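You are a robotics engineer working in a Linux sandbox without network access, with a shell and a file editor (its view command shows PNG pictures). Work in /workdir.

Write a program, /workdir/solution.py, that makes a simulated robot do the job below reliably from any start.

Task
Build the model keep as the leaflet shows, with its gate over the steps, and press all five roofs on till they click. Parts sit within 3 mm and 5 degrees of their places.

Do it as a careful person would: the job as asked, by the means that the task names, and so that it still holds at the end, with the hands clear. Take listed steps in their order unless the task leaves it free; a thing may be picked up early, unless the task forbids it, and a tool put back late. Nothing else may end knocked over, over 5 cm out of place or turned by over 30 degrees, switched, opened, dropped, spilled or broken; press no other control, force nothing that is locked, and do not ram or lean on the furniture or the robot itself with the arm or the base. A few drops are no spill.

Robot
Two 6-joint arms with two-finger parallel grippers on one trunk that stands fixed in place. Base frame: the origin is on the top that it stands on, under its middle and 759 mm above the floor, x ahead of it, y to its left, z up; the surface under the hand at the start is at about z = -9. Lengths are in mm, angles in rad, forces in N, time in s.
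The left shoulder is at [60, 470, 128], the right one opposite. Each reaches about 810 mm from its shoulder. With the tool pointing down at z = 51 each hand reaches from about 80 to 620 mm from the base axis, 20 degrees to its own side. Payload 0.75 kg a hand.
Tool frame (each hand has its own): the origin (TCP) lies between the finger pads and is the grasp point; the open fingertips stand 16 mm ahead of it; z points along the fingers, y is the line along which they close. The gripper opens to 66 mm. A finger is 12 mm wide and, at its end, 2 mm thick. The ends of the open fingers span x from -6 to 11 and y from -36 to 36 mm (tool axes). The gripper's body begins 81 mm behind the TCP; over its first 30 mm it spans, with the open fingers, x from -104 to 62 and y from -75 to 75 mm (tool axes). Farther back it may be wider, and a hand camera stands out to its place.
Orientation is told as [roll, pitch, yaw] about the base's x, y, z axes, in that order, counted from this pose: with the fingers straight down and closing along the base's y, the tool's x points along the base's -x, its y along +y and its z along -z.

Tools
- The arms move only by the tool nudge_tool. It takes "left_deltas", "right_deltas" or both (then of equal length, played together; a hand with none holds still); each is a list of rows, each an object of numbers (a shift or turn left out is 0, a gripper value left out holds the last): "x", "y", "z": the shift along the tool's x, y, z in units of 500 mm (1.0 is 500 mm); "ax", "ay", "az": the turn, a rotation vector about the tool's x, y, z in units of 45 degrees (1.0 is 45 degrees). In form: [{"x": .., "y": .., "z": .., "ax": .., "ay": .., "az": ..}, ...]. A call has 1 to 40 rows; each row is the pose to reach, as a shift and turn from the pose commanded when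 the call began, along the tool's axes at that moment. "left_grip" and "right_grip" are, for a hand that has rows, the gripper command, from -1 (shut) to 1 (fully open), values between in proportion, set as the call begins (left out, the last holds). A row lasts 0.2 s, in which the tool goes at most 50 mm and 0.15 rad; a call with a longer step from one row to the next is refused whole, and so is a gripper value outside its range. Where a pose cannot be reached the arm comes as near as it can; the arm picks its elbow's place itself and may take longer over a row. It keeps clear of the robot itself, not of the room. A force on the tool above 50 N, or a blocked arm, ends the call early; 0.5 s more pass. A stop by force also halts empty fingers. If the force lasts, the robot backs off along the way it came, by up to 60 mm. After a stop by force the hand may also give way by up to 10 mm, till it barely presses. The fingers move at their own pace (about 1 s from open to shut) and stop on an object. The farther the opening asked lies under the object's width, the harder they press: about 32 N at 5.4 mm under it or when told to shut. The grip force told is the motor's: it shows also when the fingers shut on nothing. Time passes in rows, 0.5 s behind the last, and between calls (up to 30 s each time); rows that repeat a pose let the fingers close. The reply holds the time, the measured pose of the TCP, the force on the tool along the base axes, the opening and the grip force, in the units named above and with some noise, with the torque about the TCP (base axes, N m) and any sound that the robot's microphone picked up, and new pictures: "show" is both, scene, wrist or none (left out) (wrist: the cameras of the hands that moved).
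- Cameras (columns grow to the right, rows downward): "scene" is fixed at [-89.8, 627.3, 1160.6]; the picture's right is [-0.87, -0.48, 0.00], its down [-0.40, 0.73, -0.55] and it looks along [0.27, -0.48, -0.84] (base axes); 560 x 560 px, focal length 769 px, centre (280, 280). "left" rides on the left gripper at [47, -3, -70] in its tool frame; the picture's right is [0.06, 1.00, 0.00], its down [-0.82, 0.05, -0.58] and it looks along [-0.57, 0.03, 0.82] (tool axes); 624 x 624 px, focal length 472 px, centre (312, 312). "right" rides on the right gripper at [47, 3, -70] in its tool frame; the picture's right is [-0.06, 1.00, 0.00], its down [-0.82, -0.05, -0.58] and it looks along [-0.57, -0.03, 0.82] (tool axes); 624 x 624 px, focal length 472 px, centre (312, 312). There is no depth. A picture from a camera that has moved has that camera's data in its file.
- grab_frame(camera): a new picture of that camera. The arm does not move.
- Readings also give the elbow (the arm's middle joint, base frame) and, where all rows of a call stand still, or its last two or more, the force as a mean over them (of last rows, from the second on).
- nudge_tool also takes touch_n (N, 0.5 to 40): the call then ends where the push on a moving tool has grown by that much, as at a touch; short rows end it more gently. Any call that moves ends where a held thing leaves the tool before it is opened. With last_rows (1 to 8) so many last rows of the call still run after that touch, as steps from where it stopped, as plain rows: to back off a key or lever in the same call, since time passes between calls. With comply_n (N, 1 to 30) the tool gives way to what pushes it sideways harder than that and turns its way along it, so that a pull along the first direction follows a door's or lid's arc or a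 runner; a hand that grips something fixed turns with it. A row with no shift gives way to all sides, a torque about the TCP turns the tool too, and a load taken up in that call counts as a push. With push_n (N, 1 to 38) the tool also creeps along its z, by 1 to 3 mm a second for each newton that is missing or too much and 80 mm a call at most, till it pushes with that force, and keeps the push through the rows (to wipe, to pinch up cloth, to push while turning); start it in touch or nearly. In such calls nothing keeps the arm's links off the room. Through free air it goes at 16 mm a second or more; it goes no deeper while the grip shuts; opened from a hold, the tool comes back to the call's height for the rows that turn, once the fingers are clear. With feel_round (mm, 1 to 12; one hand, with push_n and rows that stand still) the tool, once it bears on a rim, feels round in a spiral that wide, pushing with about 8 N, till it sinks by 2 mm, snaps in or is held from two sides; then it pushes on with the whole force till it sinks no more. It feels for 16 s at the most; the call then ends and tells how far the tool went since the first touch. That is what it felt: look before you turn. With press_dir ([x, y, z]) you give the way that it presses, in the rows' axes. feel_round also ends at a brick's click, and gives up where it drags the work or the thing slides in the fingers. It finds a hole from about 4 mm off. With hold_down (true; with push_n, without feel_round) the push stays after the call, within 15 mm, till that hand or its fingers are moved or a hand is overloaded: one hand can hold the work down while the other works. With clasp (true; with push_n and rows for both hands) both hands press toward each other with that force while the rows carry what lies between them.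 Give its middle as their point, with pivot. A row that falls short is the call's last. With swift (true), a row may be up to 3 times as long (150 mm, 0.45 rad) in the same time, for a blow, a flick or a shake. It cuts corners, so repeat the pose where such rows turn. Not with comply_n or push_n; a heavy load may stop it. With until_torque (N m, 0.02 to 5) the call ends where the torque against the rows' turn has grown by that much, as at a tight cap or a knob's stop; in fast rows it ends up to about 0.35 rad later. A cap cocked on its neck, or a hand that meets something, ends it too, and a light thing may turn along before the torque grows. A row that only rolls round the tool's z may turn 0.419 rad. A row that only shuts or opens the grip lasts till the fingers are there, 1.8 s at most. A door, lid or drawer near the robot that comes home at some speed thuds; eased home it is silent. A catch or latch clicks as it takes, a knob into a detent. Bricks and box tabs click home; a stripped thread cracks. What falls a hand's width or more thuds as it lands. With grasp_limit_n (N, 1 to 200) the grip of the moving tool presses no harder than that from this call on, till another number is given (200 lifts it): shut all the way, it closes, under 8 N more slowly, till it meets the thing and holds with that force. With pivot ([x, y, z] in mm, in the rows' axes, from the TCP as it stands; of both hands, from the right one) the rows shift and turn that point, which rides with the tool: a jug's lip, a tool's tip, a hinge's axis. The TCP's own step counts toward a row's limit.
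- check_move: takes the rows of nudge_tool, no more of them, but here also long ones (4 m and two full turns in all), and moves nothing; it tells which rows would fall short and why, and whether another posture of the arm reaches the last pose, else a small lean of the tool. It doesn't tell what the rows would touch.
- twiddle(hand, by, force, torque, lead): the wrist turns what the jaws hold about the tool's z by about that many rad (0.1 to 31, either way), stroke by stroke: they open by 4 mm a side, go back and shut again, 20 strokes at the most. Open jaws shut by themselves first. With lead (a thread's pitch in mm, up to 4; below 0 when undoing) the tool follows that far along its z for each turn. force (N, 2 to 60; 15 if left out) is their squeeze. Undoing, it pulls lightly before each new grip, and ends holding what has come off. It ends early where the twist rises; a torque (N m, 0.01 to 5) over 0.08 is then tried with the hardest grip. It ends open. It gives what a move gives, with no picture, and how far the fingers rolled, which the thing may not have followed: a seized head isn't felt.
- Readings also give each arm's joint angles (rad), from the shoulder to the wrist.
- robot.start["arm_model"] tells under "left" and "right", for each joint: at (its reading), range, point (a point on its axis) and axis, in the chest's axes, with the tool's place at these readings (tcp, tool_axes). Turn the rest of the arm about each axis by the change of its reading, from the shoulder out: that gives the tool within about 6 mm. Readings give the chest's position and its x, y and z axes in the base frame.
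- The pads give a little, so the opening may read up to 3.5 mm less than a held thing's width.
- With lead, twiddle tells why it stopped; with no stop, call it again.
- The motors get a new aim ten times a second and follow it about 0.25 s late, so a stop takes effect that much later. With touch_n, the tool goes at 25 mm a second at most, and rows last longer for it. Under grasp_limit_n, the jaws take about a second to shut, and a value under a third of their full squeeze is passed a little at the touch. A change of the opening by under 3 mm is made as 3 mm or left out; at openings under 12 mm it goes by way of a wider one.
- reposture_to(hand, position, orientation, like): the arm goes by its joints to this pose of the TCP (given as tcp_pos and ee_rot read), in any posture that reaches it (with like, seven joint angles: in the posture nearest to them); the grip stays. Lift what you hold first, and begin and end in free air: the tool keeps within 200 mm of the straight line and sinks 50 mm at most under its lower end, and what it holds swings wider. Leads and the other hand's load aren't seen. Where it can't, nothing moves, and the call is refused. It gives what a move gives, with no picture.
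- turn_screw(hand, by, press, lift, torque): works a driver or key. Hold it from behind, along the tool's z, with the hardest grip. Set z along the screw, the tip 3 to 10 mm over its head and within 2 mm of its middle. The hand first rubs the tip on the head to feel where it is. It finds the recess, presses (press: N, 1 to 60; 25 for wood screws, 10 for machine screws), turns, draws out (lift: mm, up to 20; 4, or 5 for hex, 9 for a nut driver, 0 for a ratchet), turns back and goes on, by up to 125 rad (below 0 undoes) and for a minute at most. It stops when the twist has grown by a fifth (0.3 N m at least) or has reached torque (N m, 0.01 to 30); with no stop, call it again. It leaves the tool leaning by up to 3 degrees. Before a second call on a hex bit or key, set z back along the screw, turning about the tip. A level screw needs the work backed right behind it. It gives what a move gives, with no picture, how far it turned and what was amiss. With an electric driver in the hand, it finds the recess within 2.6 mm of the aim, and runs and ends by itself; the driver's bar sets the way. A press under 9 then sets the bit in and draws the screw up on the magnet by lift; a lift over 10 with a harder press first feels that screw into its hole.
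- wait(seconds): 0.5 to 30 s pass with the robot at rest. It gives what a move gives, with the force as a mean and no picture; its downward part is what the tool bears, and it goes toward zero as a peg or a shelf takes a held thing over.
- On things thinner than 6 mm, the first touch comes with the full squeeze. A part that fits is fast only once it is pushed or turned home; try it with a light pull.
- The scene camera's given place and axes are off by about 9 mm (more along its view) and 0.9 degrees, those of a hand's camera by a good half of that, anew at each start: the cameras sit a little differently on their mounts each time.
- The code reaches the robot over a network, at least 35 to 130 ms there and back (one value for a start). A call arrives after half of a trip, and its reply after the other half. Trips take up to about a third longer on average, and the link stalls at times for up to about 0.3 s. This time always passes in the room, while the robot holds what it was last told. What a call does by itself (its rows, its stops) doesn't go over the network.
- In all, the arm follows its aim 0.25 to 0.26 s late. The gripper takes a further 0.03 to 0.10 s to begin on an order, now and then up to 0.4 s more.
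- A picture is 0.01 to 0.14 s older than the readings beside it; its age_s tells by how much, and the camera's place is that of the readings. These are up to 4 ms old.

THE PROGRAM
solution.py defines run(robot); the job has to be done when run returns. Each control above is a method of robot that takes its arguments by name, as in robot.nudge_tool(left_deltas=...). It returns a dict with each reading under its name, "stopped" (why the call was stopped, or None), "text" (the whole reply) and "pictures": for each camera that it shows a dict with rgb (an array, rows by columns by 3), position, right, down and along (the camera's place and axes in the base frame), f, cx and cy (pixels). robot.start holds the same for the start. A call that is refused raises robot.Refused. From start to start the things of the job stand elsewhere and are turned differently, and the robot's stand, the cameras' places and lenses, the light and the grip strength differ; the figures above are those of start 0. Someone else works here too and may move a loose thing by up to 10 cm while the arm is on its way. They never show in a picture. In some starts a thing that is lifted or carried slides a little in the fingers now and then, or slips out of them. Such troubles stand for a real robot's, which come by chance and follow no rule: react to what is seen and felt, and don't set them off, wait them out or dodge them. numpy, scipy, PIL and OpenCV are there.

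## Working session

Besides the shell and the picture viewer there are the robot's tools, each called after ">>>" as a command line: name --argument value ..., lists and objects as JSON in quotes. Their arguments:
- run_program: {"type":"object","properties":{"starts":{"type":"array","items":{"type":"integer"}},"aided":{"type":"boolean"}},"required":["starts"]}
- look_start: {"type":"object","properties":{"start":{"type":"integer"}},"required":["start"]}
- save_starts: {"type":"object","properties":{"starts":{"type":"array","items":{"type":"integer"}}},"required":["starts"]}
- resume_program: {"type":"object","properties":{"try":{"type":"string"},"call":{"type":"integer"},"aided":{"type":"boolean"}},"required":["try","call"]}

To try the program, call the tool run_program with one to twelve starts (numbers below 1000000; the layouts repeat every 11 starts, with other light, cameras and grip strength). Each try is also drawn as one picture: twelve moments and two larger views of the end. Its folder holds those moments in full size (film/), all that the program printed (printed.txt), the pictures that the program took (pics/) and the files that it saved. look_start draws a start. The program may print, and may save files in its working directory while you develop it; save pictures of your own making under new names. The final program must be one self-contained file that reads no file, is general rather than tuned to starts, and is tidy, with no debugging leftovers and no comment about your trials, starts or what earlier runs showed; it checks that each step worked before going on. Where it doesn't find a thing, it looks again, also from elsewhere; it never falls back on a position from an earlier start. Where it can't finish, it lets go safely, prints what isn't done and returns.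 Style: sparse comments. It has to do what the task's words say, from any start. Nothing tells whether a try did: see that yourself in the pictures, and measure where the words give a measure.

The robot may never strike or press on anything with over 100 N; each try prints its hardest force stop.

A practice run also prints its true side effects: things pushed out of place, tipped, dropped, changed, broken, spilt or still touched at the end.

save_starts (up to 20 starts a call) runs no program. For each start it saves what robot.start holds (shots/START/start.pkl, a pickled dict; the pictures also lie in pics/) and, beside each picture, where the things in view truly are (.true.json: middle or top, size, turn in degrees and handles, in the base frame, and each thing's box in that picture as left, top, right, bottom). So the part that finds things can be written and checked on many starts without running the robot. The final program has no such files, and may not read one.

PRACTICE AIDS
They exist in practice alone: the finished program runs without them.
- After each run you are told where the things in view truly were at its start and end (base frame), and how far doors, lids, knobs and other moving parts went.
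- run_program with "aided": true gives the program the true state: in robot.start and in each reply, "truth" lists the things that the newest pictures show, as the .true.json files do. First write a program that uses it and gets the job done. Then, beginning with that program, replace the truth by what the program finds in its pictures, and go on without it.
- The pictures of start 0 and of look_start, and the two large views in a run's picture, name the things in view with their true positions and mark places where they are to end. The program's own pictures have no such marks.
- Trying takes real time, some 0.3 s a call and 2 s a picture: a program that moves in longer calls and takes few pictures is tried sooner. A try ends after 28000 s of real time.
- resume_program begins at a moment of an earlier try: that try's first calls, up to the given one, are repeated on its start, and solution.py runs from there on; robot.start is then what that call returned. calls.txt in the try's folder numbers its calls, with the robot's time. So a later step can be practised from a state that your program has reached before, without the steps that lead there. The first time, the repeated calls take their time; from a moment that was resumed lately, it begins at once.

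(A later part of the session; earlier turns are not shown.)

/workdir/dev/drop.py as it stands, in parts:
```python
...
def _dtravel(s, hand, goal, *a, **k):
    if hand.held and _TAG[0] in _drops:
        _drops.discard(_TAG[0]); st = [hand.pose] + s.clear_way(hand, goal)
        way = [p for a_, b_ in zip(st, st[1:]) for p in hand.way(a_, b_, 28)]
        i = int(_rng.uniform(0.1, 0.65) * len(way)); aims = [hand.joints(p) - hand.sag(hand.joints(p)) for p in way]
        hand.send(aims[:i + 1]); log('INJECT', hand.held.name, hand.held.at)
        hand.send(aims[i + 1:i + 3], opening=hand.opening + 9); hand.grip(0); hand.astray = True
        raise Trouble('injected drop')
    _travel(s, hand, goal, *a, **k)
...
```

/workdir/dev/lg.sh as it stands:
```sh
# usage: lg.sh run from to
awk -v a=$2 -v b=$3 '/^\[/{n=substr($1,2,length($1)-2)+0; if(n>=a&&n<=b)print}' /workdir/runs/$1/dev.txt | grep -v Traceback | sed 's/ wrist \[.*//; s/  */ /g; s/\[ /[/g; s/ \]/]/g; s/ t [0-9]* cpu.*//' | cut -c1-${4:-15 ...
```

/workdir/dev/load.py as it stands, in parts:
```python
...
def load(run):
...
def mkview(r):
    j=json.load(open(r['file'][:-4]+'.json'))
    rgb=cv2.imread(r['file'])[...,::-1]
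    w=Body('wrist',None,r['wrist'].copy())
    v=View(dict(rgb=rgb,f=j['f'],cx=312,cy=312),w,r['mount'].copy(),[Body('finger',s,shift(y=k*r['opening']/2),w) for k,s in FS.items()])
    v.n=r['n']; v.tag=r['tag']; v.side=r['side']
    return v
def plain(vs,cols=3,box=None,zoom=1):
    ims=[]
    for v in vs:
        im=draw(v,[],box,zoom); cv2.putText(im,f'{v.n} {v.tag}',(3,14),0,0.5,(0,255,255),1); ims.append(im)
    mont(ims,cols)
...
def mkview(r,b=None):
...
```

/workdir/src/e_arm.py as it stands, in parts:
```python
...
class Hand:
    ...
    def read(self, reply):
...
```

>>> run_program --starts '[5,7,9,3,10,1]' --aided true

```text
start 5: the program ran to its end; ended at 1303 s after 728 calls; force stops 0; side effects: none; picture: runs/019_start5/film.png
truly, at the start (base frame, mm): keep base middle [240.0, -32.0, 3.0], turned -100.0 degrees; corner tower middle [435.0, 337.0, 52.0], turned -92.0 degrees; corner tower middle [433.0, 271.0, 52.0], turned -92.0 degrees; corner tower middle [431.0, 204.0, 52.0], turned -92.0 degrees; corner tower middle [430.0, 138.0, 52.0], turned -92.0 degrees; gate wall middle [320.0, 305.0, 26.0], turned -92.0 degrees; battlement middle [270.0, 306.0, 8.0], turned -92.0 degrees; window wall middle [317.0, 176.0, 26.0], turned -92.0 degrees; battlement middle [266.0, 177.0, 8.0], turned -92.0 degrees; window wall middle [370.0, 303.0, 26.0], turned -92.0 degrees; battlement middle [221.0, 307.0, 8.0], turned -92.0 degrees; window wall middle [367.0, 175.0, 26.0], turned -92.0 degrees; battlement middle [218.0, 179.0, 8.0], turned -92.0 degrees; plank deck middle [368.0, -283.0, 7.0], turned -91.0 degrees; beacon tower middle [410.0, -418.0, 36.0], turned -91.0 degrees; model flag middle [267.0, -429.0, 31.0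], turned -91.0 degrees
truly, at the end (base frame, mm): keep base middle [240.0, -32.0, 3.0], turned -100.0 degrees; corner tower middle [300.0, -106.0, 55.0], turned -100.0 degrees; corner tower middle [198.0, 38.0, 55.0], turned 170.0 degrees; corner tower middle [321.0, 17.0, 55.0], turned -99.0 degrees; corner tower middle [177.0, -85.0, 55.0], turned -100.0 degrees; gate wall middle [188.0, -24.0, 43.0], turned -100.0 degrees; battlement middle [188.0, -24.0, 90.0], turned -100.0 degrees; battlement middle [311.0, -45.0, 90.0], turned -100.0 degrees; window wall middle [260.0, 27.0, 43.0], turned -10.0 degrees; battlement middle [260.0, 27.0, 90.0], turned -10.0 degrees; battlement middle [238.0, -96.0, 90.0], turned 170.0 degrees; plank deck middle [250.0, -34.0, 83.0], turned -100.0 degrees; beacon tower middle [250.0, -34.0, 120.0], turned -10.0 degrees; model flag middle [247.0, -49.0, 202.0], turned -99.0 degrees; small roof middle [321.0, 17.0, 122.0], turned -86.0 degrees; small roof middle [198.0, 38.0, 122.0], turned -71.0 degrees
The keep is built.
built 20

start 7: the program ran to its end; ended at 1787 s after 973 calls; force stops 0; side effects: none; picture: runs/019_start7/film.png
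truly, at the start (base frame, mm): keep base middle [297.0, -16.0, 2.0], turned -85.0 degrees; corner tower middle [431.0, 360.0, 53.0], turned -97.0 degrees; corner tower middle [422.0, 292.0, 53.0], turned -97.0 degrees; corner tower middle [414.0, 223.0, 53.0], turned -97.0 degrees; corner tower middle [405.0, 155.0, 53.0], turned -97.0 degrees; gate wall middle [309.0, 339.0, 26.0], turned -97.0 degrees; battlement middle [257.0, 346.0, 7.0], turned -97.0 degrees; window wall middle [292.0, 206.0, 26.0], turned -97.0 degrees; battlement middle [240.0, 213.0, 7.0], turned -97.0 degrees; window wall middle [361.0, 332.0, 26.0], turned -97.0 degrees; battlement middle [208.0, 352.0, 7.0], turned -97.0 degrees; window wall middle [344.0, 200.0, 26.0], turned -97.0 degrees; battlement middle [190.0, 219.0, 7.0], turned -97.0 degrees; plank deck middle [395.0, -233.0, 6.0], turned -73.0 degrees; model flag middle [342.0, -410.0, 31.0], turned -73.0 degrees; small roof middle [221.0, -226.0, 16.0], turned -73.0 degrees
truly, at the end (base frame, mm): keep base middle [297.0, -18.0, 2.0], turned -86.0 degrees; corner tower middle [377.0, -77.0, 57.0], turned -87.0 degrees; corner tower middle [237.0, 42.0, 57.0], turned -86.0 degrees; corner tower middle [366.0, 52.0, 57.0], turned -85.0 degrees; corner tower middle [247.0, -88.0, 57.0], turned -85.0 degrees; gate wall middle [242.0, -24.0, 44.0], turned -85.0 degrees; battlement middle [302.0, 47.0, 92.0], turned 4.0 degrees; window wall middle [302.0, 47.0, 44.0], turned 4.0 degrees; battlement middle [372.0, -13.0, 92.0], turned -85.0 degrees; battlement middle [242.0, -23.0, 92.0], turned -86.0 degrees; battlement middle [311.0, -83.0, 92.0], turned -175.0 degrees; plank deck middle [306.0, -17.0, 85.0], turned -85.0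 degrees; beacon tower middle [306.0, -17.0, 123.0], turned 4.0 degrees; model flag middle [307.0, -33.0, 208.0], turned -86.0 degrees; small roof middle [247.0, -88.0, 126.0], turned -99.0 degrees; small roof middle [237.0, 42.0, 126.0], turned -6.0 degrees
Not done: big roof (on, but no click was heard)
built 20

start 9: the program ran to its end; ended at 2548 s after 858 calls; force stops 0; side effects: none; picture: runs/019_start9/film.png
truly, at the start (base frame, mm): keep base middle [326.0, -7.0, 2.0], turned -81.0 degrees; corner tower middle [396.0, 374.0, 48.0], turned -86.0 degrees; corner tower middle [401.0, 313.0, 48.0], turned -86.0 degrees; corner tower middle [406.0, 252.0, 48.0], turned -86.0 degrees; corner tower middle [410.0, 190.0, 48.0], turned -86.0 degrees; gate wall middle [293.0, 334.0, 24.0], turned -86.0 degrees; battlement middle [247.0, 330.0, 7.0], turned -86.0 degrees; window wall middle [303.0, 215.0, 24.0], turned -86.0 degrees; battlement middle [256.0, 211.0, 7.0], turned -86.0 degrees; window wall middle [340.0, 337.0, 24.0], turned -86.0 degrees; battlement middle [202.0, 327.0, 7.0], turned -86.0 degrees; window wall middle [349.0, 218.0, 24.0], turned -86.0 degrees; battlement middle [211.0, 208.0, 7.0], turned -86.0 degrees; plank deck middle [420.0, -251.0, 6.0], turned -85.0 degrees; beacon tower middle [471.0, -371.0, 33.0], turned -85.0 degrees; model flag middle [340.0, -396.0, 28.0], turned -85.0 degrees
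truly, at the end (base frame, mm): keep base middle [326.0, -7.0, 2.0], turned -81.0 degrees; corner tower middle [269.0, 42.0, 51.0], turned -171.0 degrees; corner tower middle [382.0, 60.0, 51.0], turned -80.0 degrees; corner tower middle [287.0, -72.0, 51.0], turned -81.0 degrees; corner tower middle [401.0, -54.0, 51.0], turned -81.0 degrees; gate wall middle [277.0, -15.0, 40.0], turned -81.0 degrees; battlement middle [246.0, 330.0, 7.0], turned -85.0 degrees; window wall middle [344.0, -63.0, 40.0], turned -171.0 degrees; battlement middle [255.0, 211.0, 7.0], turned -85.0 degrees; window wall middle [325.0, 51.0, 40.0], turned 9.0 degrees; battlement middle [201.0, 327.0, 7.0], turned -85.0 degrees; window wall middle [392.0, 4.0, 40.0], turned -81.0 degrees; battlement middle [211.0, 207.0, 7.0], turned -85.0 degrees; plank deck middle [331.0, -201.0, 9.0], turned 11.0 degrees; beacon tower middle [471.0, -371.0, 33.0], turned -85.0 degrees; model flag middle [340.0, -396.0, 28.0], turned -85.0 degrees
Stopped: no plank deck is to be found.
Not done: deck, right battlement, back battlement, left battlement, front battlement, beacon tower, front left roof, back left roof, front right roof, back right roof, big roof, flag
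built 8

start 3: the program ran to its end; ended at 1932 s after 991 calls; force stops 0; side effects: none; picture: runs/019_start3/film.png
truly, at the start (base frame, mm): keep base middle [302.0, -9.0, 6.0], turned -60.0 degrees; corner tower middle [389.0, 394.0, 52.0], turned -81.0 degrees; corner tower middle [399.0, 333.0, 52.0], turned -81.0 degrees; corner tower middle [409.0, 272.0, 52.0], turned -81.0 degrees; corner tower middle [419.0, 211.0, 52.0], turned -81.0 degrees; gate wall middle [290.0, 345.0, 28.0], turned -81.0 degrees; battlement middle [244.0, 337.0, 11.0], turned -81.0 degrees; window wall middle [309.0, 226.0, 28.0], turned -81.0 degrees; battlement middle [263.0, 219.0, 11.0], turned -81.0 degrees; window wall middle [336.0, 352.0, 28.0], turned -81.0 degrees; battlement middle [200.0, 330.0, 11.0], turned -81.0 degrees; window wall middle [355.0, 234.0, 28.0], turned -81.0 degrees; battlement middle [219.0, 212.0, 11.0], turned -81.0 degrees; plank deck middle [395.0, -224.0, 10.0], turned -77.0 degrees; beacon tower middle [463.0, -336.0, 37.0], turned -77.0 degrees; small roof middle [240.0, -207.0, 18.0], turned -77.0 degrees
truly, at the end (base frame, mm): keep base middle [302.0, -9.0, 6.0], turned -61.0 degrees; corner tower middle [331.0, 74.0, 55.0], turned -151.0 degrees; corner tower middle [287.0, -83.0, 55.0], turned -60.0 degrees; corner tower middle [230.0, 17.0, 55.0], turned -150.0 degrees; corner tower middle [389.0, -26.0, 55.0], turned -60.0 degrees; gate wall middle [259.0, -33.0, 43.0], turned -60.0 degrees; battlement middle [259.0, -33.0, 86.0], turned 120.0 degrees; battlement middle [360.0, 24.0, 86.0], turned -61.0 degrees; battlement middle [281.0, 46.0, 86.0], turned -150.0 degrees; window wall middle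 [281.0, 46.0, 43.0], turned 29.0 degrees; battlement middle [338.0, -55.0, 86.0], turned -151.0 degrees; plank deck middle [309.0, -5.0, 80.0], turned -60.0 degrees; beacon tower middle [310.0, -5.0, 114.0], turned 30.0 degrees; model flag middle [316.0, -18.0, 190.0], turned -60.0 degrees; small roof middle [287.0, -83.0, 116.0], turned -174.0 degrees; small roof middle [230.0, 17.0, 116.0], turned -78.0 degrees
Not done: back right roof (on, but no click was heard), big roof (on, but no click was heard)
built 20

start 10: the program ran to its end; ended at 1569 s after 868 calls; force stops 0; side effects: none; picture: runs/019_start10/film.png
truly, at the start (base frame, mm): keep base middle [277.0, -27.0, 3.0], turned -88.0 degrees; corner tower middle [440.0, 341.0, 53.0], turned -91.0 degrees; corner tower middle [438.0, 274.0, 53.0], turned -91.0 degrees; corner tower middle [437.0, 207.0, 53.0], turned -91.0 degrees; corner tower middle [436.0, 139.0, 53.0], turned -91.0 degrees; gate wall middle [324.0, 308.0, 27.0], turned -91.0 degrees; battlement middle [273.0, 308.0, 9.0], turned -91.0 degrees; window wall middle [321.0, 177.0, 27.0], turned -91.0 degrees; battlement middle [270.0, 178.0, 9.0], turned -91.0 degrees; window wall middle [375.0, 307.0, 27.0], turned -91.0 degrees; battlement middle [224.0, 309.0, 9.0], turned -91.0 degrees; window wall middle [372.0, 176.0, 27.0], turned -91.0 degrees; battlement middle [222.0, 179.0, 9.0], turned -91.0 degrees; plank deck middle [378.0, -280.0, 8.0], turned -91.0 degrees; beacon tower middle [421.0, -416.0, 37.0], turned -91.0 degrees; model flag middle [276.0, -428.0, 32.0], turned -91.0 degrees
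truly, at the end (base frame, mm): keep base middle [277.0, -27.0, 3.0], turned -88.0 degrees; corner tower middle [352.0, -87.0, 56.0], turned -88.0 degrees; corner tower middle [220.0, 34.0, 56.0], turned -178.0 degrees; corner tower middle [226.0, -92.0, 56.0], turned -88.0 degrees; gate wall middle [223.0, -29.0, 44.0], turned -87.0 degrees; battlement middle [223.0, -29.0, 91.0], turned -88.0 degrees; window wall middle [289.0, -90.0, 44.0], turned -178.0 degrees; battlement middle [350.0, -24.0, 91.0], turned -88.0 degrees; battlement middle [284.0, 37.0, 91.0], turned 2.0 degrees; battlement middle [289.0, -90.0, 91.0], turned -178.0 degrees; plank deck middle [286.0, -26.0, 84.0], turned -88.0 degrees; beacon tower middle [286.0, -26.0, 122.0], turned 2.0 degrees; model flag middle [287.0, -42.0, 205.0], turned -85.0 degrees; small roof middle [220.0, 34.0, 124.0], turned -119.0 degrees; small roof middle [347.0, 39.0, 124.0], turned -112.0 degrees; small roof middle [226.0, -92.0, 124.0], turned -32.0 degrees
Not done: back left roof (on, but no click was heard)
built 20

start 1: the program ran to its end; ended at 2573 s after 806 calls; force stops 0; side effects: none; picture: runs/019_start1/film.png
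truly, at the start (base frame, mm): keep base middle [259.0, -54.0, 4.0], turned -88.0 degrees; corner tower middle [473.0, 330.0, 54.0], turned -93.0 degrees; corner tower middle [470.0, 262.0, 54.0], turned -93.0 degrees; corner tower middle [466.0, 194.0, 54.0], turned -93.0 degrees; corner tower middle [462.0, 126.0, 54.0], turned -93.0 degrees; gate wall middle [355.0, 300.0, 27.0], turned -93.0 degrees; battlement middle [304.0, 303.0, 9.0], turned -93.0 degrees; window wall middle [348.0, 169.0, 27.0], turned -93.0 degrees; battlement middle [296.0, 172.0, 9.0], turned -93.0 degrees; window wall middle [406.0, 297.0, 27.0], turned -93.0 degrees; battlement middle [254.0, 306.0, 9.0], turned -93.0 degrees; window wall middle [399.0, 166.0, 27.0], turned -93.0 degrees; battlement middle [247.0, 174.0, 9.0], turned -93.0 degrees; plank deck middle [388.0, -289.0, 8.0], turned -93.0 degrees; beacon tower middle [427.0, -428.0, 38.0], turned -93.0 degrees; model flag middle [280.0, -435.0, 32.0], turned -93.0 degrees
truly, at the end (base frame, mm): keep base middle [259.0, -54.0, 4.0], turned -88.0 degrees; corner tower middle [579.0, 317.0, 11.0], turned -93.0 degrees; corner tower middle [470.0, 261.0, 54.0], turned -93.0 degrees; corner tower middle [466.0, 194.0, 54.0], turned -93.0 degrees; corner tower middle [463.0, 125.0, 54.0], turned -93.0 degrees; gate wall middle [355.0, 300.0, 27.0], turned -93.0 degrees; battlement middle [304.0, 303.0, 9.0], turned -93.0 degrees; window wall middle [348.0, 169.0, 27.0], turned -93.0 degrees; battlement middle [297.0, 171.0, 9.0], turned -93.0 degrees; window wall middle [407.0, 297.0, 27.0], turned -93.0 degrees; battlement middle [254.0, 306.0, 9.0], turned -93.0 degrees; window wall middle [399.0, 166.0, 27.0], turned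 -93.0 degrees; battlement middle [247.0, 174.0, 9.0], turned -93.0 degrees; plank deck middle [388.0, -289.0, 8.0], turned -93.0 degrees; beacon tower middle [427.0, -428.0, 38.0], turned -93.0 degrees; model flag middle [280.0, -435.0, 32.0], turned -93.0 degrees
Stopped: there is no free way for the hand.
Not done: back right tower, front right tower, back left tower, front left tower, right window wall, back window wall, left window wall, front gate wall, deck, right battlement, back battlement, left battlement, front battlement, beacon tower, front left roof, back left roof, front right roof, back right roof, big roof, flag
built 0
```

```bash
cd /workdir && cat > dev/sum.sh <<'EOF'
# usage: sum.sh NNN
for d in /workdir/runs/$1_*; do echo "## $(basename $d) $(grep -h END $d/dev.txt)"; grep -h -E "TROUBLE|INJECT|SLID|SLOPES|HELDUP|RELAY|Error|missing \{'.*\}|cal False" $d/dev.txt | grep -v "injected drop" | tail -n +2 | sed 's/  */ /g; s/\[ /[/g; s/ \]/]/g; s/; the commanded.*//; s/ clutter.*//; s/\(RELAY [a-z]*\).*/\1/; s/TROUBLE //' | cut -c1-${2:-90} | awk '{k=$0; sub(/^[^ ]* /,"",k); if(k==p){n++}else{if(n)printf " x%d",n+1; n=0; printf "%s%s",(NR>1?" | ":""),$0}; p=k} END{if(n)printf " x%d",n+1; if(NR)print ""}'; done
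EOF
sh dev/sum.sh 019
```

```text
## 019_start1 [806] END built 0 t 3037 cpu 999
[74] INJECT corner tower [476.3 330.8 164.] | [97] missing {'corner tower': 1} x11 | [237] travel there is no free way for the hand x4 | [276] missing {'corner tower': 1} x11 | [417] travel there is no free way for the hand x4 | [456] missing {'corner tower': 1} x11 | [597] travel there is no free way for the hand x4 | [636] missing {'corner tower': 1} x11 | [778] travel there is no free way for the hand x4
## 019_start10 [868] END built 20 t 1956 cpu 351
[216] INJECT window wall [372.3 155.1 111.9] | [264] RELAY left | [442] INJECT battlement [281.6 63.8 135.3] | [465] missing {'battlement': 1} | [478] RELAY left | [547] INJECT small roof [177.6 -325.7 193.9] | [623] SLOPES | [638] press_slopes stopped in row 3 (right hand): the held thing left the tool | [725] INJECT big roof [390.7 -196.4 132.3] | [769] SLOPES | [790] INJECT flag [339.3 -334.2 93.8] | [813] missing {'flag': 1} | [826] RELAY right | [853] SLID flag [-1.6 -0.2 0.4 0.2 -3.2 0.7] L0.78
## 019_start3 [991] END built 20 t 2500 cpu 499
[94] INJECT corner tower [404.1 273.3 106.1] | [269] INJECT window wall [352.5 222.7 109.4] | [292] RELAY left | [487] INJECT battlement [311.1 87.2 140.5] | [510] missing {'battlement': 1} x4 | [562] RELAY left | [687] INJECT small roof [252.8 -179.2 98.3] | [762] SLOPES | [773] press_slopes stopped in row 3 (right hand): the held thing left the tool | [789] INJECT big roof [415.8 -260.9 75.5] | [815] take the big roof is not where it was | [852] SLOPES | [863] press_slopes stopped in row 3 (right hand): the held thing left the tool | [879] INJECT flag [386.6 -277.6 90.4] | [902] missing {'flag': 1} x3 | [941] RELAY right | [960] HELDUP flag [-3.1 5.2 -1.4]
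## 019_start5 [728] END built 20 t 1627 cpu 236
[323] SLID battlement [0.2 0.1 -0.3 -0.2 -0.9 -5.1] L0.83 | [415] travel stopped in row 3 (right hand): the held thing left the tool | [517] INJECT small roof [241.1 -260.9 82.7] | [589] SLID small roof [1.4 0.1 -0.2 0.4 0.2 -5.] L0.95 | [609] INJECT big roof [336.6 -120.1 162.] | [632] missing {'big roof': 1} x2 | [658] RELAY right | [695] SLOPES | [712] SLID flag [-1.1 -0.1 -4.9 -0. -1.5 0.4] L0.95
## 019_start7 [973] END built 20 t 2406 cpu 533
[147] INJECT corner tower [357.7 160.3 91.] | [170] missing {'corner tower': 1, 'window wall': 2} | [183] missing {'corner tower': 1, 'window wall': 1} | [196] missing {'corner tower': 1} | [209] RELAY left x3 | [600] take the small roof is not where it was | [710] INJECT small roof [389.1 -255.9 133.] | [758] SLOPES | [778] INJECT big roof [370.7 -76.8 179.] | [801] missing {'big roof': 1} | [835] SLOPES | [845] press_slopes stopped in row 3 (right hand): the held thing left the tool | [861] INJECT flag [408.8 -158.5 169.] | [884] missing {'flag': 1} | [897] RELAY right | [943] inspect the flag does not sit right
## 019_start9 [858] END built 8 t 3107 cpu 1066
[293] INJECT plank deck [425.3 -157.6 111.6] | [316] missing {'plank deck': 1} x12 | [458] plan no plank deck is to be found | [474] missing {'plank deck': 1} x10 | [590] plan no plank deck is to be found | [606] missing {'plank deck': 1} x10 | [722] plan no plank deck is to be found | [738] missing {'plank deck': 1} x10 | [854] plan no plank deck is to be found
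```

```bash
cd /workdir && f(){ sh dev/lg.sh $1 $2 $3 90 | grep -E "SCAN|found [a-z]|INJECT|heard|left the" | sed 's/ 125$//; s/^\[[0-9]*\] //; s/\.[0-9]*//g' | tr '\n' ';'; echo; }; f 019_start3 487 562; f 019_start3 879 941; f 019_start5 609 658; f 019_start7 147 209; f 019_start10 790 826; f 019_start10 442 478; f 019_start9 293 345;  f 019_start3 762 774; f 019_start3 852 864; f 019_start10 623 640; f 019_start7 835 846; sh dev/lg.sh 019_start7 925 972 | grep -E "inspect|lower|found [a-z]|=="
cat > /tmp/t42.py <<'EOF'
exec(open('/workdir/dev/load.py').read())
R=load('runs/019_start9'); A=[r for r in R if 295<r['n']<=316]
R1=load('runs/019_start1'); B=[r for r in R1 if 75<r['n']<=97]
plain([mkview(r) for r in (A[1],A[3],B[2])],3,zoom=.7)
EOF
python3 /tmp/t42.py
```

```text
INJECT battlement [311 87 140];SCAN [300 42 146];SCAN [242 336 -0];SCAN [247 -5 15];SCAN [417 -5 15];SCAN [247 164 15];found battlement [240, 198, 5] -114 t90 L0;;
INJECT flag [386 -277 90];TEXT heard: thud;SCAN [400 -226 119];SCAN [329 -366 0];SCAN [417 -176 16];SCAN [417 -346 16];found flag [435, -412, 14] 117 t101 L0;;
INJECT big roof [336 -120 162];TEXT heard: thud;SCAN [302 -75 184];SCAN [335 -416 -3];SCAN [363 -34 14];found big roof [469, -81, 20] 23 t125 L0;;
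INJECT corner tower [357 160 91];SCAN [314 105 96];SCAN [422 296 10];found window wall [354, 203, 6] 173 t74 L0;;SCAN [293 209 -4];found window wall [302, 209, 5] 173 t69 L0; battlement [238, 216, -4];SCAN [345 203 -4];found corner tower [408, 167, 26] -140 t95 L0;;
INJECT flag [339 -334 93];TEXT heard: thud, thud;SCAN [360 -282 123];SCAN [268 -412 -1];found flag [324, -455, -2] -75 t89 L0;;
INJECT battlement [281 63 135];SCAN [260 22 144];SCAN [267 310 -3];found battlement [268, 243, 4] -175 t91 L0;;
INJECT plank deck [425 -157 111];SCAN [409 -100 133];SCAN [423 -250 -2];SCAN [447 -177 13];
TEXT heard: snap;TEXT stopped in row 3 (right hand): the held thing left the tool; the commanded pose;TROUBLE press_slopes stopped in row 3 (right hand): the held thing left the tool; th;
TEXT heard: snap;TEXT stopped in row 3 (right hand): the held thing left the tool; the commanded pose;TROUBLE press_slopes stopped in row 3 (right hand): the held thing left the tool; th;
TEXT heard: snap;TEXT stopped in row 3 (right hand): the held thing left the tool; the commanded pose;TROUBLE press_slopes stopped in row 3 (right hand): the held thing left the tool; th;
TEXT heard: snap;TEXT stopped in row 3 (right hand): the held thing left the tool; the commanded pose;TROUBLE press_slopes stopped in row 3 (right hand): the held thing left the tool; th;
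[931] lower aim [-0.4 1.5 16.9] at [-0.2 -0.3 15.] F [3.2 -6.8 1.] w 4.1
[932] lower aim [-0.9 1.5 6.3] at [0.1 -0.4 4.] F [3.8 -5.6 1.6] w 4.1
[933] lower aim [-1.5 1.7 -1.] at [-0.1 0. 0.6] F [2.4 -4.7 2.8] w 4.1
[933] lower -> 0.6
[937] fit inspect flag 202 match 0.93 like 0.93 flag [3.5 0.1 -4.9 -0.1 0.5 0.5]
[940] fit inspect flag 200 match 0.92 like 0.92 flag [2.5 0.1 -5.1 -0.2 -0.3 0.3]
[943] fit inspect flag 201 match 0.92 like 0.92 flag [2.9 -0.1 -4.9 -0. 0.1 0.5]
[943] TROUBLE inspect the flag does not sit right
[947] == flag right flag [309.4 -14. 174.6] cost 0.66 lean 20 m13 s0 pinch [0. 0. 39.6] q [1. 0.4 1.1 0.2 1.4 -0.6] room 0.71
[963] lower aim [-1.1 -1.1 18.8] at [0.9 0.2 16.6] F [3.8 5.9 3.6] w 3.7
[964] lower aim [-1.2 -1.1 7.6] at [0.8 0.1 4.8] F [4.4 6.8 2.9] w 3.7
[965] lower aim [-1.6 -1.2 -1.5] at [0.5 -0.6 0.4] F [3.4 6. 4.6] w 3.7
[965] lower -> 0.4
[969] fit inspect flag 184 match 0.94 like 0.94 flag [3.3 -0.4 -0.1 -0.1 0.1 0.2]
```

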